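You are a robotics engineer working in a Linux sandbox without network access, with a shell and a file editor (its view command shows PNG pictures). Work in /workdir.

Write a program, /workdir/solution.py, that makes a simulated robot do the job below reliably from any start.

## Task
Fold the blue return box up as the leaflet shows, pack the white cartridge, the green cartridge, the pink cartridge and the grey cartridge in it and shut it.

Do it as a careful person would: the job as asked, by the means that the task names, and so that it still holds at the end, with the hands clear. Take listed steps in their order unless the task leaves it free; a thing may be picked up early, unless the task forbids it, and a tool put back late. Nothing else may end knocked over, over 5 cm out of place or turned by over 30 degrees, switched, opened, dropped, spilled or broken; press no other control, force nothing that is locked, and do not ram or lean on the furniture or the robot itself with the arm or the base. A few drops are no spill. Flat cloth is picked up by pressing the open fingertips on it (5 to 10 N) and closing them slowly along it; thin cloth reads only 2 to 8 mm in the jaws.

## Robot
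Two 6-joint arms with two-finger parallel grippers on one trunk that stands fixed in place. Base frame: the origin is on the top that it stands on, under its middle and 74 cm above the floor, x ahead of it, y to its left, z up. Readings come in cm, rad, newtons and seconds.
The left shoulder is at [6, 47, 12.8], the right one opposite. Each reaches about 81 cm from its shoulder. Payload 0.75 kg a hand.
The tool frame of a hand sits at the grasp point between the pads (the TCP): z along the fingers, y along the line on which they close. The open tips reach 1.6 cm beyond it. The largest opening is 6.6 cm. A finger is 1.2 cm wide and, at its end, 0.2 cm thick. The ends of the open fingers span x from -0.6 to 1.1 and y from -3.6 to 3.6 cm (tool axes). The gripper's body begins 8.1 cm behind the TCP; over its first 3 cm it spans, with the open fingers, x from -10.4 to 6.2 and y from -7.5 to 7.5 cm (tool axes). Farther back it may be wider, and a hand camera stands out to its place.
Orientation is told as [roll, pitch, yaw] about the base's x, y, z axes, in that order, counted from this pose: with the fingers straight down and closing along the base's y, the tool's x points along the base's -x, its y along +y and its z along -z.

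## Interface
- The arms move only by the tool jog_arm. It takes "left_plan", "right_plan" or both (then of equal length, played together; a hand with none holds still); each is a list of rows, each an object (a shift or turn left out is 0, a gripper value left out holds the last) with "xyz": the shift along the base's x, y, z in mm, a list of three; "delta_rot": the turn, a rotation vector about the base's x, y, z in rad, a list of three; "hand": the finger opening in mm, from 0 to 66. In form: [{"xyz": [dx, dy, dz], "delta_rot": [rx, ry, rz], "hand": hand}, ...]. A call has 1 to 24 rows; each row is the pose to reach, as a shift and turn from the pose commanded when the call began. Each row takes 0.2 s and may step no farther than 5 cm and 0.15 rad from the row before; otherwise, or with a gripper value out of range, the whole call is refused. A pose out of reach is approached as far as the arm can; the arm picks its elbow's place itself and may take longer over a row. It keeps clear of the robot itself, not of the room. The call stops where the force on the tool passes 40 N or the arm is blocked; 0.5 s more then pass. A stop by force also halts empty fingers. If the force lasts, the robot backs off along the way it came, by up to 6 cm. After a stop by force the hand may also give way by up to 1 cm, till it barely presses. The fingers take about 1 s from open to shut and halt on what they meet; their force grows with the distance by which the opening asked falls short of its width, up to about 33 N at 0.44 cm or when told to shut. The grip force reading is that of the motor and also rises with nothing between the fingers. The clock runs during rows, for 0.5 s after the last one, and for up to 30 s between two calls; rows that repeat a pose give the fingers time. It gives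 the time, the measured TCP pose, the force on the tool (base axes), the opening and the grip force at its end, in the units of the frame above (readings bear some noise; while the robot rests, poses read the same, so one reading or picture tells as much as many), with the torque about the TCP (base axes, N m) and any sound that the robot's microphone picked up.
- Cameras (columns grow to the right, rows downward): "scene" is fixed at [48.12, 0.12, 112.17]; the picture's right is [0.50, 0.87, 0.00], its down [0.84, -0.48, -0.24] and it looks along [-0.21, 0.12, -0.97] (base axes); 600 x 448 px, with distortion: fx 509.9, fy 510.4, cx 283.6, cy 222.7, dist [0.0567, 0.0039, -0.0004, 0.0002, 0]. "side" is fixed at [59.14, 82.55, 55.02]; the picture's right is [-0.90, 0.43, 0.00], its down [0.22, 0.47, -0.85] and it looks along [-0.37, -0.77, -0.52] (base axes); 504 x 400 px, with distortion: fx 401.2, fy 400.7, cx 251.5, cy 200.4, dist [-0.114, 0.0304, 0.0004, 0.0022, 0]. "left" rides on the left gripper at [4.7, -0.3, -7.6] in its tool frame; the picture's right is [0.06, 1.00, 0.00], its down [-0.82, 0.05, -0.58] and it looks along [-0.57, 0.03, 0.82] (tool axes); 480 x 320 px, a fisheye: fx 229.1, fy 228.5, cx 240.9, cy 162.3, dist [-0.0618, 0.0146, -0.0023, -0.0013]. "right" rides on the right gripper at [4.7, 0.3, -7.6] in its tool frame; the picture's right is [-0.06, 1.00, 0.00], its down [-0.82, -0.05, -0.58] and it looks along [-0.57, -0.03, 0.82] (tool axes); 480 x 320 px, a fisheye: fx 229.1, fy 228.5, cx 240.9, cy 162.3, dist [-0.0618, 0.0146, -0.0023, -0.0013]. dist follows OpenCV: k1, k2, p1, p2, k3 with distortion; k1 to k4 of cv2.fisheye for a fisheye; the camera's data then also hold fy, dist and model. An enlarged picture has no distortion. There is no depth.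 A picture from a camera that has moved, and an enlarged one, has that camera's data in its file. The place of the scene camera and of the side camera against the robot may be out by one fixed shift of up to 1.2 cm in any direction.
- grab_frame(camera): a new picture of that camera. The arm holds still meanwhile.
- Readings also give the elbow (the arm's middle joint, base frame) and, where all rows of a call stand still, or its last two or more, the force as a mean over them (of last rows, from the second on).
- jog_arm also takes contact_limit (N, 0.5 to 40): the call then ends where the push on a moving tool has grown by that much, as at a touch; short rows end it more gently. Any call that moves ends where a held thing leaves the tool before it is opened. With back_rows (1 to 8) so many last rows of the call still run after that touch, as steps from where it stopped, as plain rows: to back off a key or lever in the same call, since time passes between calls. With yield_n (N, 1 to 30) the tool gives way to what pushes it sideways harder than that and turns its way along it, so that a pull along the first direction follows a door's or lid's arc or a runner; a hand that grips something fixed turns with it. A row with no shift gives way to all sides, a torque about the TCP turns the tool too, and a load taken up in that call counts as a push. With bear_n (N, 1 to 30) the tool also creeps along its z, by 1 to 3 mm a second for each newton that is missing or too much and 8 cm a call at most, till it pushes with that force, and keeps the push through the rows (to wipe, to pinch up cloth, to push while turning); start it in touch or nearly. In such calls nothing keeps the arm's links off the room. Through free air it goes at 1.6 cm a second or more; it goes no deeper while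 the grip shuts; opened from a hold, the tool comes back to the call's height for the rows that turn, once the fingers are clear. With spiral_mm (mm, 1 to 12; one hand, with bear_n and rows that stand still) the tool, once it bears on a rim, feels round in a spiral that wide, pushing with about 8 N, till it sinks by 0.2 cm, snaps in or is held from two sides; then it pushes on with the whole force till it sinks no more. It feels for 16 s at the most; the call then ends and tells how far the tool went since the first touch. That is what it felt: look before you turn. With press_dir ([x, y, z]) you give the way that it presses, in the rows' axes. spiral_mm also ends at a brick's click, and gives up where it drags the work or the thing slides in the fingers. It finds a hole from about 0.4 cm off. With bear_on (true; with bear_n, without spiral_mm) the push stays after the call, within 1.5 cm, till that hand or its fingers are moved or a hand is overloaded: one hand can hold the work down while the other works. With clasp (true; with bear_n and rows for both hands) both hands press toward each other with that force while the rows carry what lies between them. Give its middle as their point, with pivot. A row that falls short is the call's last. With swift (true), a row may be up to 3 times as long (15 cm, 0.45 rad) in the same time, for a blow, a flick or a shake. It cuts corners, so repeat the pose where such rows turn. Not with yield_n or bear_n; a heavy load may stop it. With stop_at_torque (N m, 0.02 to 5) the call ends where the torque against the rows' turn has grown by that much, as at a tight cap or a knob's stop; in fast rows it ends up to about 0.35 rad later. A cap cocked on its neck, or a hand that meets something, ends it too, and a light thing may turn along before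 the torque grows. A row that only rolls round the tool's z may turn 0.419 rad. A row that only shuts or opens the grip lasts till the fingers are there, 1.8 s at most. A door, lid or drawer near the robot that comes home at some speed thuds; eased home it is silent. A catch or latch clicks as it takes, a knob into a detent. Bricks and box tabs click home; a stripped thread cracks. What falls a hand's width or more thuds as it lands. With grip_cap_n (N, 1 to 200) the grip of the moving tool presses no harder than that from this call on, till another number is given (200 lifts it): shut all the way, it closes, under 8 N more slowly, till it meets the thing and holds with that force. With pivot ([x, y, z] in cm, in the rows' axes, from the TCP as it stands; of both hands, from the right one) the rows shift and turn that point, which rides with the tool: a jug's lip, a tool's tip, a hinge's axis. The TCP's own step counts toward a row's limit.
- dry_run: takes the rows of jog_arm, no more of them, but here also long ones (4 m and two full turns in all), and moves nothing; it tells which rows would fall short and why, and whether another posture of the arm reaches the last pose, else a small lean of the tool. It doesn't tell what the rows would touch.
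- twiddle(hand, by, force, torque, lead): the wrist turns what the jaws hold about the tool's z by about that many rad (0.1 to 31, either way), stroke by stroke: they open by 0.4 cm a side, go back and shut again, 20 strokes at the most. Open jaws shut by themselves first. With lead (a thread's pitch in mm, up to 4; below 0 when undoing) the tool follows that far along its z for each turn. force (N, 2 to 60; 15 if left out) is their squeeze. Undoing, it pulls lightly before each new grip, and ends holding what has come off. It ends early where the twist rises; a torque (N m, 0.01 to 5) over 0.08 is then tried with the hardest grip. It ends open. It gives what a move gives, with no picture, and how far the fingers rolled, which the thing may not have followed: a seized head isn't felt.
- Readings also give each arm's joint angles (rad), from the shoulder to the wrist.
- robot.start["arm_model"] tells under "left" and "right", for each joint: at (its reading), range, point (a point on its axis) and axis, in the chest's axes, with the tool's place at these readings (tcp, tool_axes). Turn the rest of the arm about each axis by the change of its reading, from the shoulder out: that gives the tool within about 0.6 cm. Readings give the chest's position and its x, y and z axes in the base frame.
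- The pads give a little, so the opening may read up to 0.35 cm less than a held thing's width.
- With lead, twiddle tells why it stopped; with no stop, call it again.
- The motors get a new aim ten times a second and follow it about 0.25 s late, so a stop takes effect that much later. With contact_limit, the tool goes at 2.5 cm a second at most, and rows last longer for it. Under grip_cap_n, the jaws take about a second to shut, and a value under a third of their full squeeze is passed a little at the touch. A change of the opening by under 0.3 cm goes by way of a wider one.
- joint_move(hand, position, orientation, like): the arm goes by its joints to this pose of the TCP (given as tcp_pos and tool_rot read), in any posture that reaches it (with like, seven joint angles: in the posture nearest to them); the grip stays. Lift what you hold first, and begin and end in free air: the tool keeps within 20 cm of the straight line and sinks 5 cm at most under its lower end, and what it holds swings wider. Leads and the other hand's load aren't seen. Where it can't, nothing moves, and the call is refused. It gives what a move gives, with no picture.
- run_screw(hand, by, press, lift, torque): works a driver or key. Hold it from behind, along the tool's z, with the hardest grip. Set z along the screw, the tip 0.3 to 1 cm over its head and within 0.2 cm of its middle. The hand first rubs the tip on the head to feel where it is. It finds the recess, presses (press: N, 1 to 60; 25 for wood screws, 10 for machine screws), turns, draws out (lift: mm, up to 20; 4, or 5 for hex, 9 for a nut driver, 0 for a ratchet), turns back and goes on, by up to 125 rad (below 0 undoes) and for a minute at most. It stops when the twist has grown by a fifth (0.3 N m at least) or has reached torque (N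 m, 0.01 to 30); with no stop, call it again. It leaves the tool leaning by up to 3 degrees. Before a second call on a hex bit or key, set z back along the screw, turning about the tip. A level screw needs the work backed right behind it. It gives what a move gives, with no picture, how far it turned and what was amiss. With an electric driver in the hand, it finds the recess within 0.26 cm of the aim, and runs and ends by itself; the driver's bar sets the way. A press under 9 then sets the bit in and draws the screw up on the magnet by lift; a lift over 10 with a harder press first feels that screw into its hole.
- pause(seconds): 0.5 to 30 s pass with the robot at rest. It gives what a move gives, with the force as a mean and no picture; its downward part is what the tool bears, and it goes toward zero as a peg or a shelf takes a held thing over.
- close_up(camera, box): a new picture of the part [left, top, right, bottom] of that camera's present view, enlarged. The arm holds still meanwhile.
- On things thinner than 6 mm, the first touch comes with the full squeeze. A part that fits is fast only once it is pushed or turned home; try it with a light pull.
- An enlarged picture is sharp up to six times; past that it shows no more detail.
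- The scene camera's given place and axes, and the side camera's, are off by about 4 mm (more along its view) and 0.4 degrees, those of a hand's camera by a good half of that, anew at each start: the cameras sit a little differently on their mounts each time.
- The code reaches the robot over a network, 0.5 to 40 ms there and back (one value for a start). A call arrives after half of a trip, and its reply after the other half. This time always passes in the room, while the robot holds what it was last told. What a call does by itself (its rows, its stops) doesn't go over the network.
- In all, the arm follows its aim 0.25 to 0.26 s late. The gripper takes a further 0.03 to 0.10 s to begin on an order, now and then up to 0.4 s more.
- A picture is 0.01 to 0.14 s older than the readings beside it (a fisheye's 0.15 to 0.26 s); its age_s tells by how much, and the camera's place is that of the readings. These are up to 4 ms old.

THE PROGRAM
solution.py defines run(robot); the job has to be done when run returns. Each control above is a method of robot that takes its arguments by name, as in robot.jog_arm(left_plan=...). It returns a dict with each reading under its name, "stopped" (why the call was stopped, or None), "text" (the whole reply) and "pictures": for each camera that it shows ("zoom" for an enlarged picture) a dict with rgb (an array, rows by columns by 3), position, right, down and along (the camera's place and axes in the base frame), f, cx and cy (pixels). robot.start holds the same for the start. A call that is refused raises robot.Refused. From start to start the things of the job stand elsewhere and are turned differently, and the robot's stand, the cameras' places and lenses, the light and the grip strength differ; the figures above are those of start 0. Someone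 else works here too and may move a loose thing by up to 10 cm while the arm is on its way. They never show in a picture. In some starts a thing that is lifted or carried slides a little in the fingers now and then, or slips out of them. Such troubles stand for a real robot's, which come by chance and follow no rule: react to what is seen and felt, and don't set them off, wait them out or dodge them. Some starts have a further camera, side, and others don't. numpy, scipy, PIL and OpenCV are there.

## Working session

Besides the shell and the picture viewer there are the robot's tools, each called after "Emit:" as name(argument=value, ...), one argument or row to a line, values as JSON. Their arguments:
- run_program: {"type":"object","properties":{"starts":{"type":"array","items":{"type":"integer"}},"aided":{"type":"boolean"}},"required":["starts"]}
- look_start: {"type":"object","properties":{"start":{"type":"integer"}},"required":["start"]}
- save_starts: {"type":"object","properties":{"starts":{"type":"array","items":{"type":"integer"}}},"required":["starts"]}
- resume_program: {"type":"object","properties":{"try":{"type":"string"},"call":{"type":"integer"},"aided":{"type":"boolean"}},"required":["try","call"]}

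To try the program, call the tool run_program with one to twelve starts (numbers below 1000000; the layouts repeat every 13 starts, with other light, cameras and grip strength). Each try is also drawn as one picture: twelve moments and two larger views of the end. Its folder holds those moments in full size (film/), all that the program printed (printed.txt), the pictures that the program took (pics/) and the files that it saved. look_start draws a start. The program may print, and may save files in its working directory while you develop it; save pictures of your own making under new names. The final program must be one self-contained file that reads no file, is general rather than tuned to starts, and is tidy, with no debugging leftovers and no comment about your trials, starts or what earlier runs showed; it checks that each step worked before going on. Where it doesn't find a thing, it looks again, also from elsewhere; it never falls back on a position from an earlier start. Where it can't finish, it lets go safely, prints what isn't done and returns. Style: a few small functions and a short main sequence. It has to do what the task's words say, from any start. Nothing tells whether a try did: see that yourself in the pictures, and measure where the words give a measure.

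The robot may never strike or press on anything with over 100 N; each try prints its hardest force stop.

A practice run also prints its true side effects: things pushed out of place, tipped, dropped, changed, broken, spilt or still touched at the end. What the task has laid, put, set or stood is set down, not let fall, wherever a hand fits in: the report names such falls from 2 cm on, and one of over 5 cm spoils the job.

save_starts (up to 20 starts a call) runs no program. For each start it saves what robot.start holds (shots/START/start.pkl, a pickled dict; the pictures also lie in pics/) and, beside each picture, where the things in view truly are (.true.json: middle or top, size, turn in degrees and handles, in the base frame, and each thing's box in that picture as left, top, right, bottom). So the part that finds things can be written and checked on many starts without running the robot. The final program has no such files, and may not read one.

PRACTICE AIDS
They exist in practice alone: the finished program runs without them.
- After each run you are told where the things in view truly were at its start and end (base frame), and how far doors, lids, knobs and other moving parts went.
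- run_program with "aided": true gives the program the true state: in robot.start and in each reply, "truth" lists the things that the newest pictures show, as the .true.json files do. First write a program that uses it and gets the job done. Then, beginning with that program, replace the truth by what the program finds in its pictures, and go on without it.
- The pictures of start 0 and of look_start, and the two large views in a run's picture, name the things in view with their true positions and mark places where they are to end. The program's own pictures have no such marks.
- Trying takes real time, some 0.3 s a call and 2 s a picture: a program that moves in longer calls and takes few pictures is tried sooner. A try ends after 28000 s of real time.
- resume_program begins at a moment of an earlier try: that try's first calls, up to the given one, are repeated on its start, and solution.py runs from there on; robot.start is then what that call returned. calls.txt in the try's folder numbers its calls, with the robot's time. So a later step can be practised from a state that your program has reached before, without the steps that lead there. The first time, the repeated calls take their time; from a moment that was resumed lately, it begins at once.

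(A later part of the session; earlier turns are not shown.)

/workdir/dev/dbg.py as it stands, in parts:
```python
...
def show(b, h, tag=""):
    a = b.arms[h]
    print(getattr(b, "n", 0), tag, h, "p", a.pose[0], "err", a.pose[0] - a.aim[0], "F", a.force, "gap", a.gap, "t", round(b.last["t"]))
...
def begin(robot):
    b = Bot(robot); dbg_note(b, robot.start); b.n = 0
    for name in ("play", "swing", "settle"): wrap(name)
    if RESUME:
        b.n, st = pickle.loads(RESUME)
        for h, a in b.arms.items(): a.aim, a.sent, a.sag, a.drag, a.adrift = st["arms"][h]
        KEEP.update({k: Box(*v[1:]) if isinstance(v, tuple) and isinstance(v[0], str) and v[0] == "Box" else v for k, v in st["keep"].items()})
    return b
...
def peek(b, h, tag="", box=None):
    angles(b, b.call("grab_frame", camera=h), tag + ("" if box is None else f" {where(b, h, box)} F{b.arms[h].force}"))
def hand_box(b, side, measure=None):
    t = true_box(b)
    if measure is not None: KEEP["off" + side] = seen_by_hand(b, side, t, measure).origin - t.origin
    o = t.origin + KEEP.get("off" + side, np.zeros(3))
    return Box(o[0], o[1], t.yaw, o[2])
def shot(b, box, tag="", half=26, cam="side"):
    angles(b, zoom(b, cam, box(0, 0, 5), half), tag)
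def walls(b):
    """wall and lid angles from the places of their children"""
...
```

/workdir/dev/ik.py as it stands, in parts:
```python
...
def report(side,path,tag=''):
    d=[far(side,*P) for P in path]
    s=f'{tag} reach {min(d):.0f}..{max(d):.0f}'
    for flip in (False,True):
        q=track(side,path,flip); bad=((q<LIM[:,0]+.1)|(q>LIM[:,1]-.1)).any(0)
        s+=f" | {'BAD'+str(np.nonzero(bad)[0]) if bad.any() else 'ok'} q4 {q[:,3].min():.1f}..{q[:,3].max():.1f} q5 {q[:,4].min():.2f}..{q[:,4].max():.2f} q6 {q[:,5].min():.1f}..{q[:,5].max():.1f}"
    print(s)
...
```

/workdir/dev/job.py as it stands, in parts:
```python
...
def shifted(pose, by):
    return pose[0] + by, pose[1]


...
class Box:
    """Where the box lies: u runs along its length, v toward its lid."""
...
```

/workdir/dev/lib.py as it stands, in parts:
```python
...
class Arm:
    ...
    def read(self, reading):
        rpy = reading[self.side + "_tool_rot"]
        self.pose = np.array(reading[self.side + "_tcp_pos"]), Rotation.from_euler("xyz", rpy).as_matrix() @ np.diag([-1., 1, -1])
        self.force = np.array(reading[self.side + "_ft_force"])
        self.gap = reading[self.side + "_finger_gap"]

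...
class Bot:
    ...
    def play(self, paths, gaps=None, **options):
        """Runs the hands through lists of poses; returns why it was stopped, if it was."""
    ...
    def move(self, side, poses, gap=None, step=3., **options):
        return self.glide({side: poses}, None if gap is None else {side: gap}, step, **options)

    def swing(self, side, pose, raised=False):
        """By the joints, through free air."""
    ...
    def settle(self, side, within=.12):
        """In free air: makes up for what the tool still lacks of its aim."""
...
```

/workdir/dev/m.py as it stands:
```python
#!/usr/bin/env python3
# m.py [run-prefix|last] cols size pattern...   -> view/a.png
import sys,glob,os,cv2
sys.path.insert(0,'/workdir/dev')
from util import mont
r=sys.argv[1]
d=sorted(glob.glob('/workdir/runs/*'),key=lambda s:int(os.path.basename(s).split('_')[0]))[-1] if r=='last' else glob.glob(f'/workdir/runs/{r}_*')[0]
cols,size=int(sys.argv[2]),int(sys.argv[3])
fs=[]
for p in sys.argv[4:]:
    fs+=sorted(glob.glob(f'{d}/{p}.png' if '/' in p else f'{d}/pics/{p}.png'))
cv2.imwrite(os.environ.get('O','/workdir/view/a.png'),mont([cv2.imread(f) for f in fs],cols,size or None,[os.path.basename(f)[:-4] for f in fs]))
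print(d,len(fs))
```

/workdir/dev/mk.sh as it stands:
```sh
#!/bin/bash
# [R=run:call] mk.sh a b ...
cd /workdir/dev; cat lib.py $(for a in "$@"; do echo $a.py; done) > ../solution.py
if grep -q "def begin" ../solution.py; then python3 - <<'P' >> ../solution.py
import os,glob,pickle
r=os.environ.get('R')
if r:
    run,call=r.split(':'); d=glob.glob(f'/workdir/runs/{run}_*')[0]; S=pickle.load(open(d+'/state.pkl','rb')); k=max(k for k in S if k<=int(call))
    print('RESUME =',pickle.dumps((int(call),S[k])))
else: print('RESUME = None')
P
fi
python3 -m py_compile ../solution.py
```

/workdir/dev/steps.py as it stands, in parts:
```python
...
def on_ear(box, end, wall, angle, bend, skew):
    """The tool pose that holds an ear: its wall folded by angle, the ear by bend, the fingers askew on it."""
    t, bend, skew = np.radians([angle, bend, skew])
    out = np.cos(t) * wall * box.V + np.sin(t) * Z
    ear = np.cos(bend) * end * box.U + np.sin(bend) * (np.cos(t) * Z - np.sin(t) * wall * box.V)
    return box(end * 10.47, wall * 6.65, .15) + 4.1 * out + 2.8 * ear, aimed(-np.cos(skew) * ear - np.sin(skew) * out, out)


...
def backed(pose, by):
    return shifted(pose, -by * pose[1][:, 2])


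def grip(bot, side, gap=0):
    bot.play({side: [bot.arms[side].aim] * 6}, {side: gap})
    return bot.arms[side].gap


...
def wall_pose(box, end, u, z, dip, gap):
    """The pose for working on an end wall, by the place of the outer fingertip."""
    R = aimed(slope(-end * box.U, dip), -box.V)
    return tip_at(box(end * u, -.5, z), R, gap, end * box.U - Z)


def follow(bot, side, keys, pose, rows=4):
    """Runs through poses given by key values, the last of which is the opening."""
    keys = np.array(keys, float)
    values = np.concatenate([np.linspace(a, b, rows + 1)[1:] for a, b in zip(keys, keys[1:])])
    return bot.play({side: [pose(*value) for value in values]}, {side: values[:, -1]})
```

```bash
cd /workdir/dev; cat steps.py; cat dbg.py; cat e25.py; cat e22.py
```

```text
HOME = Box(27, -16, np.pi / 2)
L, Rt = SIDES


DOWN = [0, 0, -1]


def press(bot, poses, force, **options):
    """Takes the hands to their poses, just over something, and lets them down on it."""
    bot.glide({side: [pose] for side, pose in poses.items()})
    bot.play({side: [pose] * 7 for side, pose in poses.items()}, bear_n=force, press_dir=DOWN, **options)


def square_up(bot, box):
    """Both hands press on the ends of the blank and slide it to its working place; the right one stays on it."""
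    at = {L: (15, 0), Rt: (-21, 0)}
    axes = {L: aimed(slope(-Y, 72), X), Rt: aimed(slope(Y, 80), -Y + .3 * X)}
    over = lambda place, z: {side: tip_at(place(*at[side], z), axes[side]) for side in SIDES}
    for side, pose in over(box, 14).items():
        bot.swing(side, pose)
    bot.glide({side: [pose] for side, pose in over(box, 3).items()}, {L: 0, Rt: 0})
    for side in SIDES:
        bot.settle(side, .2)
    press(bot, over(box, 1), 4)
    start = {side: bot.arms[side].aim for side in SIDES}
    paths = {side: [] for side in SIDES}
    for share in np.linspace(0, 1, 21)[1:]:
        place = Box(*(box.origin + share**.7 * (HOME.origin - box.origin))[:2], box.yaw + share * (HOME.yaw - box.yaw))
        for side in SIDES:
            paths[side].append(shifted(start[side], place(*at[side], 0) - box(*at[side], 0)))
    bot.play(paths, bear_n=4, press_dir=DOWN)
    bot.play({Rt: [bot.arms[Rt].aim] * 3}, bear_n=6, press_dir=DOWN, bear_on=True)
    bot.move(L, [shifted(bot.arms[L].aim, 3 * Z), shifted(bot.arms[L].aim, 12 * Z + 5 * Y)], gap=OPEN)


def pry(bot, side, edge, inward, R):
    """Bends a flat flap up: a fingertip on the table is pushed against its edge and raised."""
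    arm = bot.arms[side]
    press(bot, {side: tip_at(edge - .8 * inward + .9 * Z, R, OPEN)}, 2)
    bot.move(side, [shifted(arm.aim, 1.2 * inward)], step=.3)
    bot.play({side: [arm.aim] * 6}, {side: np.linspace(5.5, .3, 6)})
    bot.move(side, [shifted(arm.aim, 1.5 * inward + 2.2 * Z)], step=.4)


def on_ear(box, end, wall, angle, bend, skew):
    """The tool pose that holds an ear: its wall folded by angle, the ear by bend, the fingers askew on it."""
    t, bend, skew = np.radians([angle, bend, skew])
    out = np.cos(t) * wall * box.V + np.sin(t) * Z
    ear = np.cos(bend) * end * box.U + np.sin(bend) * (np.cos(t) * Z - np.sin(t) * wall * box.V)
    return box(end * 10.47, wall * 6.65, .15) + 4.1 * out + 2.8 * ear, aimed(-np.cos(skew) * ear - np.sin(skew) * out, out)


def ear_grip(box, wall, angle):
    """The left hand's pose on the way of a wall; the ear's bend keeps the gripper off the table."""
    return on_ear(box, 1, wall, angle, np.interp(angle, [0, 45, 90, 175], [42, 42, 5, -36]), np.interp(angle, [30, 80], [-14 if wall < 0 else -3, 21]))


def backed(pose, by):
    return shifted(pose, -by * pose[1][:, 2])


def grip(bot, side, gap=0):
    bot.play({side: [bot.arms[side].aim] * 6}, {side: gap})
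    return bot.arms[side].gap


def push_ears(bot, side, box, end):
    """Sweeps both ears of one end inward, past square, with the shut fingers."""
    R = aimed(slope(-end * box.U, 38), Z)
    for wall in (-1, 1):
        way = [(19, 10.5, 4), (14.3, 10.3, 3.3), (14, 6, 3.3), (12, 4, 3.5), (9.5, 4, 3.5), (7.5, 5, 3.5), (9, 3.5, 4), (19, 2, 5)]
        bot.move(side, [tip_at(box(end * u, wall * v, z), R) for u, v, z in way], gap=0, step=1.5)


def wall_pose(box, end, u, z, dip, gap):
    """The pose for working on an end wall, by the place of the outer fingertip."""
    R = aimed(slope(-end * box.U, dip), -box.V)
    return tip_at(box(end * u, -.5, z), R, gap, end * box.U - Z)


def follow(bot, side, keys, pose, rows=4):
    """Runs through poses given by key values, the last of which is the opening."""
    keys = np.array(keys, float)
    values = np.concatenate([np.linspace(a, b, rows + 1)[1:] for a, b in zip(keys, keys[1:])])
    return bot.play({side: [pose(*value) for value in values]}, {side: values[:, -1]})
import pickle
np.set_printoptions(precision=2, suppress=True, linewidth=200)
rv = rot
_call = Bot.call
def dbg_call(s, name, **kw):
    r = _call(s, name, **kw); s.n = getattr(s, "n", 0) + 1
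    dbg_note(s, r)
    if r.get("stopped"): print("STOP", s.n, r["stopped"])
    for l in r.get("text", "").split("\n"):
        if "reach" in l or "short" in l or "sound" in l or "heard" in l: print("  !", s.n, l[:200])
    return r
def dbg_note(s, r):
    if not hasattr(s, "truth"): s.truth = {}
    for t in r.get("truth") or []: s.truth[t["name"].replace("blue return box ", "").replace("blue return ", "")] = t
Bot.call = dbg_call
def show(b, h, tag=""):
    a = b.arms[h]
    print(getattr(b, "n", 0), tag, h, "p", a.pose[0], "err", a.pose[0] - a.aim[0], "F", a.force, "gap", a.gap, "t", round(b.last["t"]))
def tipped(tip, R, off=(0, 0, 1.6)):
    return np.array(tip, float) - R @ np.array(off, float), R
def boxframe(b):
    t = b.truth["box"]; c = np.array(t["centre"]); c[2] = 0; a = np.radians(t["yaw"])
    U = np.array([np.cos(a), np.sin(a), 0]); V = np.cross(Z, U)
    return (lambda u, v, z: c + u * U + v * V + z * Z), U, V
SHORT = {"front wall": "F", "back wall": "B", "left outer wall": "o-", "left wall top": "t-", "left inner wall": "i-", "right outer wall": "o+", "right wall top": "t+", "right inner wall": "i+",
         "left front ear": "fe-", "right front ear": "fe+", "left back ear": "be-", "right back ear": "be+"}
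def angles(b, r, tag=""):
    s = {SHORT.get(t["name"][16:], t["name"][16:]): t["now"] for t in r.get("truth", []) if "now" in t}
    print(getattr(b, "n", 0), tag, " ".join(f"{k}={v:.0f}" for k, v in s.items() if abs(v) > .7), [(t["centre"], t["yaw"], t["tilt"]) for t in r.get("truth", []) if t["name"] == "blue return box"])
def zoom(b, cam, P, half):
    if not hasattr(b, "cams"): b.cams = dict(b.robot.start.get("pictures") or {})
    if cam not in b.cams or cam in SIDES: b.cams.update(b.call("grab_frame", camera=cam)["pictures"])
    p = b.cams[cam]
    d = np.array(P) - p["position"]; z = d @ p["along"]
    u, v = p["f"] * (d @ p["right"]) / z + p["cx"], p["f"] * (d @ p["down"]) / z + p["cy"]
    k = p["f"] * half / z
    return b.call("close_up", camera=cam, box=[int(u - k), int(v - k * .75), int(u + k), int(v + k * .75)])
STATES = {}
KEEP = {}
def snap(s):
    STATES[s.n] = {"arms": {h: (a.aim, a.sent, a.sag.copy(), a.drag.copy(), a.adrift) for h, a in s.arms.items()}, "keep": {k: (("Box", *v.origin[:2], v.yaw, v.origin[2]) if isinstance(v, Box) else v) for k, v in KEEP.items()}}
    pickle.dump(STATES, open("state.pkl", "wb"))
def wrap(name):
    f = getattr(Bot, name)
    def g(s, *a, **k):
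        r = f(s, *a, **k); snap(s); return r
    setattr(Bot, name, g)
def begin(robot):
    b = Bot(robot); dbg_note(b, robot.start); b.n = 0
    for name in ("play", "swing", "settle"): wrap(name)
    if RESUME:
        b.n, st = pickle.loads(RESUME)
        for h, a in b.arms.items(): a.aim, a.sent, a.sag, a.drag, a.adrift = st["arms"][h]
        KEEP.update({k: Box(*v[1:]) if isinstance(v, tuple) and isinstance(v[0], str) and v[0] == "Box" else v for k, v in st["keep"].items()})
    return b
_play = Bot.play
VERBOSE = [False]
def dbg_play(s, paths, gaps=None, **kw):
    r = _play(s, paths, gaps, **kw)
    if VERBOSE[0]:
        for h in paths:
            a = s.arms[h]; print("   ", s.n, h[0], "err", a.pose[0] - paths[h][-1][0], np.degrees(rotvec(a.pose[1] @ paths[h][-1][1].T)).round(1), "sag", a.sag[:3].round(1), "F", a.force.round())
    return r
Bot.play = dbg_play
def true_box(b):
    angles(b, b.call("grab_frame", camera="scene")); t = b.truth["box"]
    return Box(*t["centre"][:2], np.radians(t["yaw"]))
def where(b, h, box, finger=-Z):
    p, R = b.arms[h].pose
    return ((p + R @ [.25, np.sign(np.round(R[:, 1] @ finger, 1)) * b.arms[h].gap / 2, 1.6] - box.origin) @ box.R).round(2)
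def peek(b, h, tag="", box=None):
    angles(b, b.call("grab_frame", camera=h), tag + ("" if box is None else f" {where(b, h, box)} F{b.arms[h].force}"))
def hand_box(b, side, measure=None):
    t = true_box(b)
    if measure is not None: KEEP["off" + side] = seen_by_hand(b, side, t, measure).origin - t.origin
    o = t.origin + KEEP.get("off" + side, np.zeros(3))
    return Box(o[0], o[1], t.yaw, o[2])
def shot(b, box, tag="", half=26, cam="side"):
    angles(b, zoom(b, cam, box(0, 0, 5), half), tag)
def walls(b):
    """wall and lid angles from the places of their children"""
    b.truth = {}; r = b.call("grab_frame", camera="scene"); T = dict(b.truth)
    if "side" in b.robot.start["pictures"] or True:
        try: b.call("grab_frame", camera="side")
        except Exception: pass
    T.update(b.truth); b.truth = T; t = T["box"]; box = Box(*t["centre"][:2], np.radians(t["yaw"])); out = []
    for n, a in T.items():
        if "centre" in a and "now" in a:
            q = (np.array(a["centre"]) - box.origin) @ box.R; k = SHORT.get(n, n)
            if "ear" in n or "wing" in n or n in ("front wall", "back wall", "lid"):
                w = -1 if "front" in n else 1
                out.append(f"{k}={a['now']:.0f}@{np.degrees(np.arctan2(q[2] - .15, w * q[1] - 6.65)):.0f}")
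            elif abs(a["now"]) > 1: out.append(f"{k}={a['now']:.0f}")
    print(b.n, "WALLS", " ".join(out), t["centre"], t["yaw"], t["tilt"])
    return box
def wall_up(b, wall):
    arm = b.arms[L]; box = hand_box(b, L); U, V = box.U, box.V
    R = aimed(slope(-U, 33) + (wall < 0) * .15 * wall * V, wall * V); v = wall * 9.4
    b.swing(L, tip_at(box(19, v, 12), R, OPEN), True)
    b.move(L, [tip_at(box(18, v, 3), R, OPEN)], gap=OPEN); b.settle(L)
    box = hand_box(b, L, PANELS if wall > 0 else None)
    pry(b, L, box(16.83, v, 0), -U, R); peek(b, L, "pried", box)
    b.move(L, [shifted(arm.aim, 5 * U + .5 * Z)], step=1)
    box = hand_box(b, L); U, V = box.U, box.V
    G = ear_grip(box, wall, 0); R = G[1]; tip = G[0] + 1.6 * R[:, 2]
    T = lambda du, z, g: tip_at(tip * [1, 1, 0] + du * U + (z + box.origin[2]) * Z, R, g)
    b.move(L, [T(8, 2, 4)], gap=4); b.move(L, [T(7, .9, 4)]); b.settle(L)
    b.move(L, [T(.6, .8, 4)], step=.8)
    b.play({L: line(arm.aim, G, rows=6) + [G] * 2}, {L: np.r_[np.linspace(3.4, 0, 6), 0, 0]}); peek(b, L, "grip", box); print(arm.gap)
    b.play({L: [ear_grip(box, wall, t) for t in range(5, 156, 5)]}); show(b, L)
    if wall < 0:
        b.play({L: [arm.aim] * 8}, bear_n=18, press_dir=DOWN); show(b, L)
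    walls(b)
    b.play({L: [ear_grip(box, wall, t) for t in range(150, 89, -5)]})
    b.play({L: [arm.aim] * 3}, {L: 3})
    b.move(L, [shifted(arm.aim, 7 * U + 3 * Z), shifted(arm.aim, 10 * U + 8 * Z)]); walls(b)
def hold_front(b):
    box = hand_box(b, Rt); arm = b.arms[Rt]
    G = box(-4, -6.65, 4), aimed(-Z, -box.U)
    b.move(Rt, [shifted(arm.aim, 12 * Z), backed(G, 9), backed(G, 5)], gap=5); b.settle(Rt)
    b.move(Rt, [G], step=1); print(grip(b, Rt)); walls(b)
def raise_end(b, side, end):
    box = hand_box(b, side); U, V = end * box.U, box.V; arm = b.arms[side]
    R = aimed(slope(-U, 33), -V); W = lambda *a: wall_pose(box, end, *a)
    b.swing(side, tip_at(box(end * 25, 0, 12), R, OPEN))
    b.move(side, [tip_at(box(end * 25, 0, 3), R, OPEN)], gap=OPEN); b.settle(side)
    pry(b, side, box(end * 24.05, 0, 0), -U, R); peek(b, side, "pried", box)
    b.move(side, [shifted(arm.aim, 6 * U + .5 * Z)], step=1)
    box = hand_box(b, side)
    b.move(side, [W(26, 3, 36, 6.6)], gap=6.6); b.move(side, [W(25.5, 1.1, 36, 6.6)]); b.settle(side)
    arc = lambda a: (10.8 + 8.2 * np.cos(np.radians(a)), .15 + 8.2 * np.sin(np.radians(a)), 36, 6.6)
    follow(b, side, [(25.5, 1.1, 36, 6.6), (22, .9, 36, 6.6), arc(5), arc(30), arc(55), arc(75), arc(92)], W); walls(b)
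    follow(b, side, [arc(92), arc(65), (20, 4, 36, 6.6), (24, 5, 36, 6.6)], W); walls(b)
def run(robot):
    b = begin(robot)
    square_up(b, true_box(b))
    wall_up(b, 1)
    wall_up(b, -1)
    hold_front(b)
    box = hand_box(b, L)
    b.move(L, [tip_at(box(20, -10, 7), aimed(slope(-box.U, 38), Z))], gap=0); b.settle(L)
    push_ears(b, L, box, 1); b.move(L, [shifted(b.arms[L].aim, 9 * Z + 4 * box.U)]); walls(b)
    raise_end(b, L, 1)
    box = true_box(b); p, R = b.arms[Rt].aim; Q = rot(Z * (np.pi / 2 - box.yaw))
    b.glide({Rt: [(np.array([27, 0, .3]) + Q @ (p - box.origin), Q @ R)], L: [shifted(b.arms[L].aim, 17 * Y + 4 * Z)]}, step=1); walls(b)
    grip(b, Rt, 4); b.move(Rt, [shifted(b.arms[Rt].aim, 8 * Z), shifted(b.arms[Rt].aim, 10 * Z - 20 * Y)]); walls(b)
def run(robot):
    b = bot = begin(robot); arm = b.arms[L]; box = hand_box(b, L); U, V = box.U, box.V
    W = lambda *a: wall_pose(box, 1, *a)
    b.move(L, [W(26, 5, 38, 6.6)], gap=6.6); b.move(L, [W(24, 1.5, 38, 6.6)]); b.settle(L)
    follow(b, L, [(24, 1.5, 38, 6.6), (21, .9, 38, 6.6), (19, .9, 38, 6.6)], W); shot(b, box, "under")
    arc = lambda a: (10.8 + 8.2 * np.cos(np.radians(a)), .15 + 8.2 * np.sin(np.radians(a)), 38, 6.6)
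    follow(b, L, [arc(5), arc(30), arc(55)], W); shot(b, box, "55")
    follow(b, L, [arc(55), arc(78), arc(100)], W); shot(b, box, "100")
    follow(b, L, [arc(100), arc(70), (23, 4, 35, 6.6), (25, 3.5, 35, 5.5)], W); b.settle(L); shot(b, box, "off")
    box = hand_box(b, L)
    follow(b, L, [(25, 3.5, 35, 5.5), (20, 3.5, 35, 5.5), (15, 3.5, 35, 5.5)], W); shot(b, box, "15")
    follow(b, L, [(15, 3.5, 35, 5.5), (11.5, 3.7, 35, 5.5)], W); shot(b, box, "11.5")
    follow(b, L, [(11.5, 3.7, 35, 5.5), (11.4, 3.7, 55, 4.6), (11.3, 3.3, 75, 3.2)], W); shot(b, box, "75")
    follow(b, L, [(11.3, 3.3, 75, 3.2), (11.2, 2.5, 90, 2.2)], W); shot(b, box, "90"); walls(b); show(b, L)
```

```bash
cd /workdir/dev; cat model.py; cat k3.py; cat ik.py; cat z.sh; ls ../runs/034_start0 ../runs/034_start0/film; tail -30 ../runs/034_start0/printed.txt
```

```text
CARD = 0.3
def box_panels():
    """name -> (parent, point on the crease, direction away from the crease, outline), all in the flat blank."""
    notch = [(1.1, -13.03), (.78, -12.25), (0, -11.93), (-.78, -12.25), (-1.1, -13.03)]
    def mirrored(half): return half + [(-u, v) for u, v in reversed(half)]
    panels = {
        "base": (None, (0, 0), (1, 0), mirrored([(10.8, -6.65), (10.8, 6.65)])),
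        "front": ("base", (0, -6.65), (0, -1), [(-10.6, -13.03), (-10.6, -6.65), (10.6, -6.65), (10.6, -13.03)] + notch),
        "back": ("base", (0, 6.65), (0, 1), mirrored([(10.6, 6.65), (10.6, 13.03)])),
        "lid": ("back", (0, 13.03), (0, 1), mirrored([(9.85, 13.03), (9.85, 26.05)])),
        "tuck": ("lid", (0, 26.0), (0, 1), mirrored([(9.45, 26.), (9.4, 30.), (8.85, 31.25), (7.5, 31.8)]))}
    ear = [(10.47, 7.), (16.45, 7.), (16.83, 7.35), (16.83, 11.2), (14.37, 12.56), (10.47, 12.84)]
    wing = [(9.73, 13.27), (10.7, 13.4), (11.6, 13.8), (12.95, 15.), (14.15, 16.8), (15.2, 18.8), (15.2, 23.5), (9.73, 25.4)]
    for s, k in ((1, "+"), (-1, "-")):
        for name, parent, u, outline in (
                ("outer", "base", 10.8, [(10.8, -6.83), (17.2, -6.83), (17.2, 6.83), (10.8, 6.83)]),
                ("top", "outer" + k, 17.13, [(17.13, -6.4), (17.77, -6.4), (17.77, 6.4), (17.13, 6.4)]),
                ("inner", "top" + k, 17.77, [(17.77, -6.4), (24.05, -6.1), (24.05, 6.1), (17.77, 6.4)]),
                ("back ear", "back", 10.47, ear),
                ("front ear", "front", 10.47, [(u, -v) for u, v in ear]),
                ("wing", "lid", 9.73, wing)):
            panels[name + k] = (parent, (s * u, 0), (s, 0), [(s * a, b) for a, b in outline])
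    return panels
PANELS = box_panels()
def panel_frames(angles):
    """name -> (R, t) that takes a point of the flat blank to its place in the box's frame (angles in degrees)."""
    out = {"base": (np.eye(3), np.zeros(3))}
    for name, (parent, at, away, _) in PANELS.items():
        if parent:
            R, t = out[parent]; c = np.array([*at, CARD / 2])
            Q = rot(np.cross([*away, 0], Z) * np.radians(angles.get(name, 0)))
            out[name] = (R @ Q, t + R @ (c - Q @ c))
    return out
def project(pic, X):
    d = np.asarray(X, float) - pic["position"]
    x, y, z = d @ pic["right"], d @ pic["down"], d @ pic["along"]
    if pic.get("model") == "fisheye":
        r = np.hypot(x, y) + 1e-9; t = np.arctan2(r, z); k = pic["dist"]
        t = t * (1 + k[0] * t**2 + k[1] * t**4 + k[2] * t**6 + k[3] * t**8)
        a, b = x / r * t, y / r * t
    else:
        z = np.maximum(z, 1e-3); a, b = x / z, y / z
        if "dist" in pic:
            k1, k2, p1, p2, k3 = pic["dist"]; r2 = a * a + b * b; s = 1 + r2 * (k1 + r2 * (k2 + r2 * k3))
            a, b = a * s + 2 * p1 * a * b + p2 * (r2 + 2 * a * a), b * s + p1 * (r2 + 2 * b * b) + 2 * p2 * a * b
    return np.stack([pic["f"] * a + pic["cx"], pic.get("fy", pic["f"]) * b + pic["cy"]], -1)
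def sample(img, uv):
    uv = np.asarray(uv, np.float32); flat = uv.reshape(-1, uv.shape[-2], 2) if uv.ndim > 2 else uv[None]
    out = cv2.remap(img, flat[..., 0], flat[..., 1], cv2.INTER_LINEAR)
    return out.reshape(uv.shape[:-1] + img.shape[2:])
def blueness(rgb):
    rgb = rgb.astype(np.float32)
    return (rgb[..., 2] - rgb[..., 0]) / (rgb[..., 2] + rgb[..., 0] + 12)
def place(pose):
    x, y, a = pose
    return rot(Z * a), np.array([x, y, 0.])
def outline_points(names, spacing=.5):
    """Points on the free edges of the flat blank's panels and their outward normals."""
    polys = {n: np.array(p[3], np.float32) for n, p in PANELS.items()}
    P, N = [], []
    for n in names:
        poly = polys[n]; sign = np.sign(cv2.contourArea(poly, True))
        for a, b in zip(poly, np.roll(poly, -1, 0)):
            L = np.linalg.norm(b - a); out = sign * np.array([b[1] - a[1], a[0] - b[0]]) / L
            for t in (np.arange(max(1, int(L / spacing))) + .5) / max(1, int(L / spacing)):
                p = a + t * (b - a)
                if all(cv2.pointPolygonTest(o, tuple(map(float, p + .6 * out)), False) < 0 for o in polys.values()):
                    P.append([*p, CARD]); N.append([*out, 0])
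    return np.array(P), np.array(N)
def find_edges(pic, X, N, reach):
    """Where the blue ends on the table, searched across the projected points: pixels, normals, which were found."""
    uv = project(pic, X); t = project(pic, X + .05 * np.cross(Z, N)) - uv
    n = np.stack([t[:, 1], -t[:, 0]], 1); n /= np.linalg.norm(n, axis=1, keepdims=True) + 1e-9
    n *= np.sign(((project(pic, X + .05 * N) - uv) * n).sum(1))[:, None]
    s = np.arange(-reach - 3, reach + 3.01, .5)
    line = sample(pic["rgb"].astype(np.float32), uv[:, None] + s[None, :, None] * n[:, None])
    blue = blueness(line); diff = line[..., 2] - line[..., 0]; bright = line[..., 0]
    step = (blue[:, :-12] > .22) & (blue[:, 12:] < .1) & (bright[:, 12:] > bright[:, :-12] + 10)
    drop = (diff[:, 4:-8] - diff[:, 8:-4]) * step * (1 - .3 * np.abs(s[6:-6]) / reach)
    k = drop.argmax(1); i = np.arange(len(k)); found = drop[i, k] > 8
    w = np.maximum(drop - .5 * drop[i, k][:, None], 0) * (np.abs(np.arange(drop.shape[1]) - k[:, None]) < 5)
    at = (w * s[6:-6]).sum(1) / (w.sum(1) + 1e-9)
    return uv + at[:, None] * n, n, found
def fit_outline(pics, world, x0, P, N, reaches, prior=None):
    """Adjusts x so that the outline, placed by world(x) -> (R, t), lies on the blue's edge."""
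    x = np.array(x0, float); share = 0
    for reach in reaches:
        R, t = world(x); seen = [find_edges(p, P @ R.T + t, N @ R.T, reach) for p in pics]
        def res(y):
            R, t = world(y)
            r = [((project(p, P[ok] @ R.T + t) - e[ok]) * n[ok]).sum(1) for p, (e, n, ok) in zip(pics, seen)]
            return np.concatenate(r + ([] if prior is None else [(y - x0) / prior]))
        if sum(ok.sum() for _, _, ok in seen) < 12: return x, 0
        sol = least_squares(res, x, loss="cauchy", f_scale=max(.7, reach / 6), max_nfev=15); x = sol.x
        share = (np.abs(sol.fun) < 1.2).sum()
    return x, share
def find_blank(pic):
    """The flat blank's (x, y, yaw) from a picture of the whole table."""
    cell = .5; xs = np.arange(-30, 75, cell); ys = np.arange(-60, 60, cell)
    grid = np.stack([*np.meshgrid(xs, ys, indexing="ij"), np.full((len(xs), len(ys)), CARD)], -1)
    rgb = sample(pic["rgb"], project(pic, grid)); blue = blueness(rgb)
    top = np.where(blue > .25, 1, np.where(rgb[..., 0] > 90, -1, -.1)).astype(np.float32)
    best = (-1e9,)
    for yaw in np.radians(np.arange(0, 360, 4)):
        mask = np.zeros((141, 141), np.float32)
        for *_, poly in PANELS.values():
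            cv2.fillPoly(mask, [np.round((np.array(poly) @ rot(Z * yaw)[:2, :2].T / cell + 70)[:, ::-1]).astype(np.int32)], 1)
        score = cv2.matchTemplate(top, 2 * mask - cv2.dilate(mask, np.ones((9, 9))), cv2.TM_CCORR)
        i, j = np.unravel_index(score.argmax(), score.shape)
        best = max(best, (score[i, j] / mask.sum(), xs[i + 70], ys[j + 70], yaw))
    return fit_outline([pic], place, best[1:], *outline_points(PANELS), (8, 4, 3)) + (best[0],)
exec(open('/workdir/dev/k2.py').read().split("def ear_grip")[0]); exec(open('/workdir/dev/steps.py').read())
for c in [(27,-16,90),(27,-16,85),(27,-16,95)]:
    B=Box(c[0],c[1],np.radians(c[2]))
    for wall in(1,-1):
        path=[ear_grip(B,wall,t) for t in range(0,176,5)]
        report('left',path,f'{c} w{wall} low {min(map(low,path)):.1f}@{5*np.argmin(list(map(low,path)))} mast {min(map(mast,path)):.1f}')
print(np.array([low(p) for p in path]).round(1))
exec(open('/workdir/dev/lib.py').read())
np.set_printoptions(precision=2, suppress=True, linewidth=200)
LIM=np.array([[-3.054,3.054],[-1.815,1.2217],[.035,3.107],[-3.054,3.054],[-1.8326,2.199],[-3.054,3.054]])
def ik(side,p,R,flip=False):
    """joint angles as the robot reads them (6)"""
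    (az,lift,bend),_=heavy_joints(side,p,R)
    s=1 if side=='right' else -1
    el=lift+bend-np.pi          # forearm elevation
    out=np.array([np.cos(az),np.sin(az),0]); n=np.cross(Z,out)
    f=np.cos(el)*out+np.sin(el)*Z; dn=np.cross(n,f)   # dn: below the forearm
    z=R[:,2]
    q5=np.arccos(np.clip(z@f,-1,1)); q4=np.arctan2(z@n,z@dn)
    if flip: q5=-q5; q4=q4-np.pi*np.sign(q4)
    Q=rot(f*q4); n2=Q@n; x0=rot(n2*q5)@Q@dn
    q6=np.arctan2(np.cross(x0,R[:,0])@z,x0@R[:,0])
    return np.array([s*az,np.pi/2-lift-.1974,np.pi-bend+.1974,s*q4,q5,s*q6])
def far(side,p,R): return np.linalg.norm(p-WRIST*R[:,2]-SHOULDER[side])
def track(side,path,flip):
    qs=[ik(side,*path[0],flip)]
    for P in path[1:]:
        c=[ik(side,*P,f) for f in (False,True)]
        for q in c: q[[3,5]]+=2*np.pi*np.round((qs[-1]-q)[[3,5]]/2/np.pi)
        qs.append(min(c,key=lambda q:np.abs(q-qs[-1]).sum()))
    return np.array(qs)
def report(side,path,tag=''):
    d=[far(side,*P) for P in path]
    s=f'{tag} reach {min(d):.0f}..{max(d):.0f}'
    for flip in (False,True):
        q=track(side,path,flip); bad=((q<LIM[:,0]+.1)|(q>LIM[:,1]-.1)).any(0)
        s+=f" | {'BAD'+str(np.nonzero(bad)[0]) if bad.any() else 'ok'} q4 {q[:,3].min():.1f}..{q[:,3].max():.1f} q5 {q[:,4].min():.2f}..{q[:,4].max():.2f} q6 {q[:,5].min():.1f}..{q[:,5].max():.1f}"
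    print(s)
def box(x,y,yaw):
    a=np.radians(yaw); U=np.array([np.cos(a),np.sin(a),0]); V=np.cross(Z,U); c=np.array([x,y,0.])
    return (lambda u,v,z:c+u*U+v*V+z*Z),U,V
if __name__=='__main__':
    P=lambda rpy:Rotation.from_euler('xyz',rpy).as_matrix()@np.diag([-1.,1,-1])
    print(ik('left',np.array([21.03,-1.19,2.23]),P([-0.002,-0.403,-1.546])),[1.218,0.44,1.726,0.225,0.604,-0.49])
    print(ik('right',np.array([34.69,-21.96,13.87]),P([-0.675,0.012,-3.054])),[0.401,-0.021,2.058,0.773,1.009,3.056])
    print(ik('right',np.array([39.57,-46.96,20.44]),P([0,0.012,0.003])),[0.0,-0.066,1.73,0.0,1.492,-0.003])
    print(ik('left',np.array([32.72,41.5,31.62]),P([0.002,0.007,0.0])),[0.204,-0.243,1.536,0.0,1.857,0.204])
#!/bin/bash
# z.sh N cols size : montage of last N zoom pictures of the last run
cd /workdir; d=$(ls -d runs/* | tail -1); dev/m.py last $2 $3 $(ls $d/pics | grep "${4:-zoom}.png" | tail -$1 | sed 's/.png//')
../runs/034_start0:
calls.txt
film
film.png
pics
printed.txt
solution.py
state.pkl

../runs/034_start0/film:
00_0s.png
01_17s.png
02_32s.png
03_51s.png
04_60s.png
05_77s.png
06_102s.png
07_111s.png
08_131s.png
09_147s.png
10_163s.png
11_172s.png
26 pried [13.26  9.61  5.09] F[-1.   8.3 -4.3] be+=47 [([27.1, -16.8, 0.2], 88.0, 0)]
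28  be+=19 [([27.1, -16.6, 0.2], 88.0, 0)]
36 grip [11.35 10.5   0.98] F[ 0.2 -6.3  2.9] be+=40 [([27.1, -16.4, 0.2], 88.0, 0)]
0.19
38  left p [24.32 -3.66  3.24] err [ 0.02 -0.07  0.53] F [-8.2 14.2  9.5] gap 0.44 t 53
40 WALLS be+=-21@123 right lid wing=0@143 be-=-9@135 left lid wing=0@143 [27.3, -16.3, 0.2] 87.0 0
45 WALLS fe-=1@1 be-=-1@67 right lid wing=0@69 be+=3@72 [27.2, -16.2, 0.2] 88.0 0
46  fe-=1 be-=-1 be+=3 [([27.2, -16.2, 0.2], 88.0, 0)]
51  fe+=1 fe-=1 be-=-1 be+=3 [([27.2, -16.2, 0.2], 88.0, 0)]
57 pried [ 13.68 -10.27   5.51] F[ 2.3  7.2 -1.2] fe+=53 fe-=1 be-=-1 F=2 [([27.7, -16.7, 0.2], 86.0, 0)]
59  fe+=24 fe-=1 be-=-1 be+=3 [([27.5, -16.6, 0.2], 87.0, 0)]
67 grip [ 11.41 -10.99   0.99] F[ 2.7 -4.7  4. ] fe+=41 fe-=1 be-=-1 [([27.5, -16.6, 0.2], 87.0, 0)]
0.2
69  left p [32.09 -3.96  3.69] err [ 0.25 -0.06  0.98] F [ 8.  -8.5 -2. ] gap 0.34 t 93
70  left p [32.59 -4.16  3.45] err [0. 0. 0.] F [-5.7 13.3 21. ] gap 0.34 t 95
72 WALLS fe+=-19@125 fe-=-18@128 be+=3@71 be-=-1@65 [28.2, -16.6, 0.2] 85.0 0
77 WALLS fe-=-6@74 fe+=3@84 be-=-1@66 be+=3@68 [28.0, -16.5, 0.2] 85.0 0
78  fe-=-6 fe+=3 be-=-1 be+=3 [([28.0, -16.5, 0.2], 85.0, 0)]
0.18
85 WALLS F=92@92 fe-=-6@88 fe+=3@95 B=65@64 be+=3@68 [28.1, -16.8, 0.2] 86.0 0
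86  F=92 fe-=-6 fe+=3 B=65 be+=3 [([28.1, -16.8, 0.2], 86.0, 0)]
98 WALLS F=92@91 fe-=-6@87 B=69@70 fe+=70@134 right lid wing=1@70 be+=65@112 [28.1, -17.1, 0.2] 87.0 0
99  F=92 fe-=-6 B=69 fe+=70 right lid wing=1 be-=-1 [([28.1, -17.1, 0.2], 87.0, 0)]
110 pried [20.71 -0.17  5.41] F[-2.5 10.5 -1.5] F=92 i+=38 t+=13 fe-=-6 fe+=70 be+=65 B=67 [([28.7, -18.1, 0.2], 88.0, 0)]
112  F=92 i+=14 fe-=-6 B=67 fe+=70 be-=-1 [([28.2, -17.5, 0.2], 87.0, 0)]
121 WALLS i+=20 F=92@93 t+=25 o+=87 fe+=90@136 be+=90@106 fe-=-5@90 right lid wing=1@61 B=61@60 [28.3, -17.6, 0.2] 88.0 0
124 WALLS F=92@93 i+=14 t+=15 fe-=-5@85 o+=34 fe+=89@137 be+=65@102 B=61@61 [28.2, -17.4, 0.2] 87.0 0
125  F=92 i+=14 t+=15 fe-=-5 o+=34 fe+=89 be+=65 B=61 [([28.2, -17.4, 0.2], 87.0, 0)]
128 WALLS F=92@91 i+=14 fe-=-5@85 t+=15 o+=34 fe+=88@136 B=61@61 be+=65@102 [27.0, 0.6, 0.2] 89.0 0
132 WALLS i+=14 t+=15 fe+=72@124 o+=34 fe-=-5@73 be+=65@102 [27.0, 0.6, 0.2] 89.0 0
```

View /workdir/start0/pics/000_scene.png

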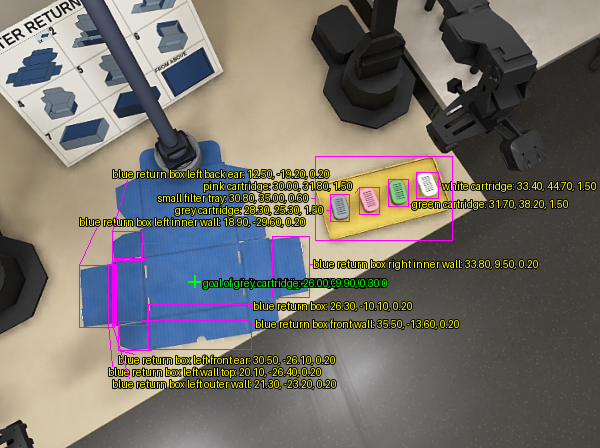

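View /workdir/runs/034_start0/film.png

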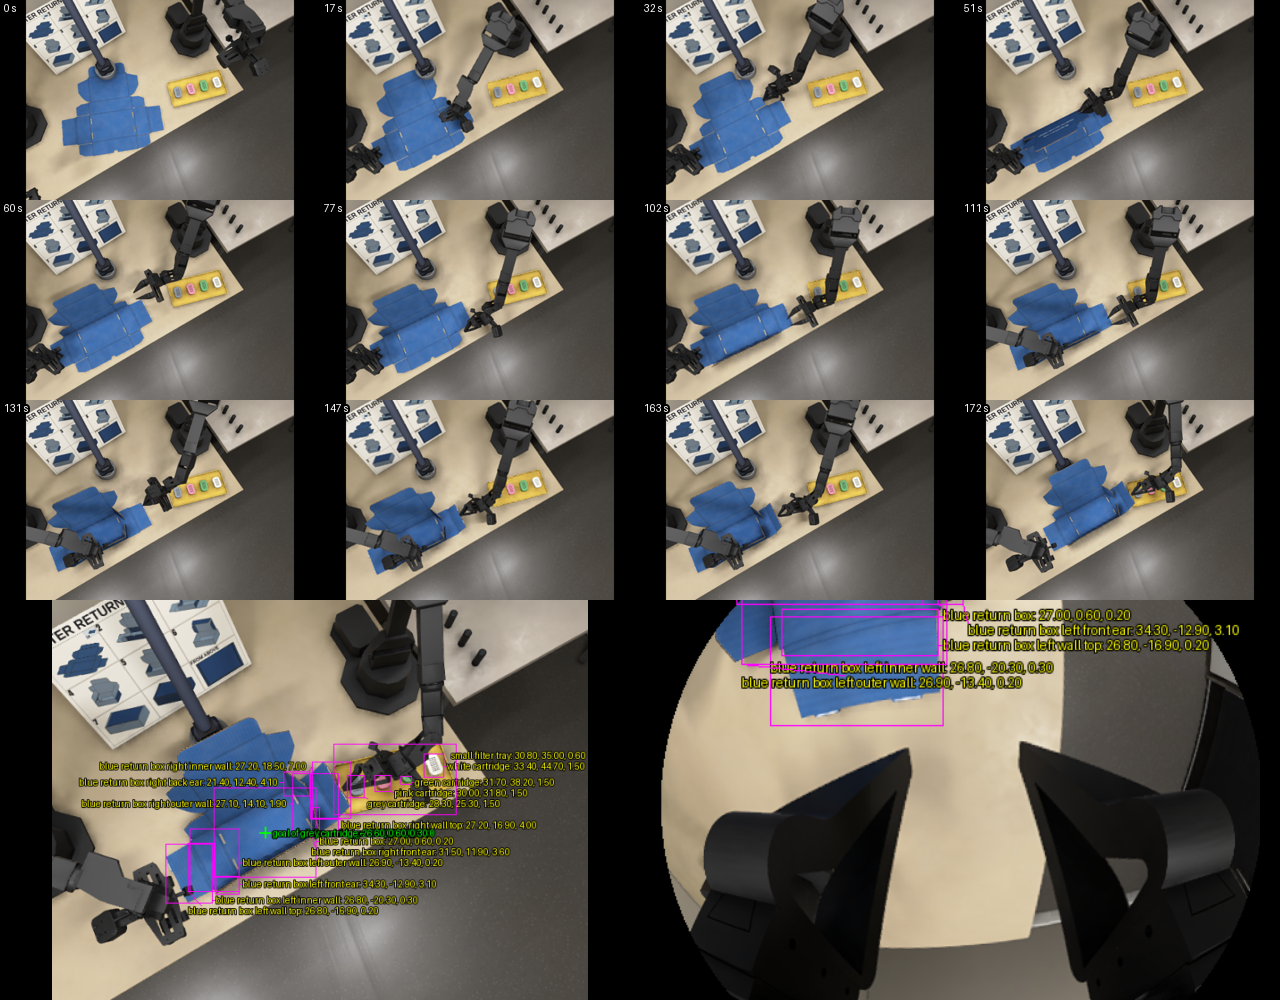

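```bash
cd /workdir/dev; cat k2.py; cat m.py; ls ../runs/034_start0/pics | tail
```

```text
exec(open('/workdir/dev/ik.py').read().split("if __name__")[0]); exec(open('/workdir/dev/job.py').read())
BODY=np.array([[x,y,z] for z in(-8.1,-11.1) for x,y in[(1.7,7.5),(1.7,-7.5),(-1.7,7.5),(-1.7,-7.5),(3.5,3),(3.5,-3),(6.2,1.2),(6.2,-1.2),(-10.4,2.5),(-10.4,-2.5)]])
def low(P): return (P[0]+BODY@P[1].T)[:,2].min()
def mast(P): return np.linalg.norm((P[0]+np.r_[BODY,[[0,0,-20]]]@P[1].T)[:,:2],axis=1).min()
def ear_grip(box, wall, angle, g0, g1,s=1):
    t = np.radians(angle)
    bend = np.radians(np.interp(angle,[0,45,90,180],[41,38,5,-36])); skew=np.radians(np.interp(angle,[30,80],[g0,g1]))
    out = np.cos(t) * wall * box.V + np.sin(t) * Z
    ear = np.cos(bend) * s*box.U + np.sin(bend) * (np.cos(t) * Z - np.sin(t) * wall * box.V)
    return box(s*10.47, wall * 6.65, .15) + 4 * out + 2.8 * ear, aimed(-np.cos(skew) * ear - np.sin(skew) * out, out)
if __name__=='__main__':
  for c in [(27,-16,90),(27,-16,84),(27,-16,96)]:
    B=Box(c[0],c[1],np.radians(c[2]))
    for wall,g0,g1 in[(1,0,18),(1,10,18),(-1,0,18),(-1,18,18),(-1,-10,18)]:
        path=[ear_grip(B,wall,t,g0,g1) for t in range(0,181,5)]
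        report('left',path,f'{c} w{wall} g{g0} low {min(map(low,path)):.1f}@{5*np.argmin(list(map(low,path)))} mast {min(map(mast,path)):.1f}')
  print(mast(ear_grip(Box(27,-13.8,np.radians(92)),1,0,20,20)))
#!/usr/bin/env python3
# m.py [run-prefix|last] cols size pattern...   -> view/a.png
import sys,glob,os,cv2
sys.path.insert(0,'/workdir/dev')
from util import mont
r=sys.argv[1]
d=sorted(glob.glob('/workdir/runs/*'),key=lambda s:int(os.path.basename(s).split('_')[0]))[-1] if r=='last' else glob.glob(f'/workdir/runs/{r}_*')[0]
cols,size=int(sys.argv[2]),int(sys.argv[3])
fs=[]
for p in sys.argv[4:]:
    fs+=sorted(glob.glob(f'{d}/{p}.png' if '/' in p else f'{d}/pics/{p}.png'))
cv2.imwrite(os.environ.get('O','/workdir/view/a.png'),mont([cv2.imread(f) for f in fs],cols,size or None,[os.path.basename(f)[:-4] for f in fs]))
print(d,len(fs))
144_scene.json
144_scene.png
146_scene.json
146_scene.png
147_side.json
147_side.png
150_scene.json
150_scene.png
151_side.json
151_side.png
```

```bash
cd /workdir/dev; cat > k4.py <<'E'
exec(open('/workdir/dev/k2.py').read().split("def ear_grip")[0]); exec(open('/workdir/dev/steps.py').read())
B=Box(27,.6,np.radians(89))
for bend in (0,25):
    path=[on_ear(B,-1,1,t,bend*(t-62)/30,21) for t in range(62,95,3)]
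    path=[backed(path[0],6)]+path
    report('right',path,f'bend {bend} low {min(map(low,path)):.1f}')
W=lambda *a: wall_pose(B,1,*a)
report('left',[W(*k) for k in [(25,3.5,35,5.5),(11.5,3.7,35,5.5),(11.4,3.7,55,4.6),(11.3,3.3,75,3.2),(11.2,2.5,90,2.2)]])
E
python3 k4.py
cat > e26.py <<'E'
def hold_back(b):
    box = hand_box(b, Rt); arm = b.arms[Rt]
    G = on_ear(box, -1, 1, 64, 0, 21)
    b.swing(Rt, shifted(backed(G, 8), 5 * Z), True)
    b.move(Rt, [backed(G, 6)], gap=5); b.settle(Rt); peek(b, Rt, "before")
    b.move(Rt, [G], step=1); print(grip(b, Rt)); peek(b, Rt, "grip")
    b.play({Rt: [on_ear(box, -1, 1, t, 25 * (t - 64) / 28, 21) for t in range(64, 93, 4)]}); walls(b)
def run(robot):
    b = bot = begin(robot); arm = b.arms[L]
    hold_back(b)
    box = hand_box(b, L); U, V = box.U, box.V
    W = lambda *a: wall_pose(box, 1, *a)
    b.move(L, [W(25, 3.5, 35, 5.5)], gap=5.5); b.settle(L); shot(b, box, "off")
    follow(b, L, [(25, 3.5, 35, 5.5), (20, 3.5, 35, 5.5), (15, 3.5, 35, 5.5)], W); shot(b, box, "15")
    follow(b, L, [(15, 3.5, 35, 5.5), (11.5, 3.7, 35, 5.5)], W); shot(b, box, "11.5")
    follow(b, L, [(11.5, 3.7, 35, 5.5), (11.4, 3.7, 55, 4.6)], W); shot(b, box, "55")
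    follow(b, L, [(11.4, 3.7, 55, 4.6), (11.3, 3.3, 75, 3.2)], W); shot(b, box, "75")
    follow(b, L, [(11.3, 3.3, 75, 3.2), (11.2, 2.5, 90, 2.2)], W); shot(b, box, "90"); walls(b); show(b, L)
E
R=034:132 ./mk.sh model job steps dbg e26
```

```text
bend 0 low 0.7 reach 13..21 | BAD[5] q4 2.3..2.8 q5 1.01..1.16 q6 2.7..3.4 | ok q4 -0.8..-0.3 q5 -1.16..-1.01 q6 -0.5..0.2
bend 25 low 0.7 reach 13..29 | BAD[5] q4 1.6..2.8 q5 0.97..1.16 q6 2.7..3.6 | ok q4 -1.5..-0.3 q5 -1.16..-0.97 q6 -0.5..0.5
 reach 24..44 | ok q4 0.0..1.6 q5 0.57..1.06 q6 -0.8..1.0 | BAD[3 5] q4 -3.1..-1.5 q5 -1.06..-0.57 q6 2.3..4.2
```

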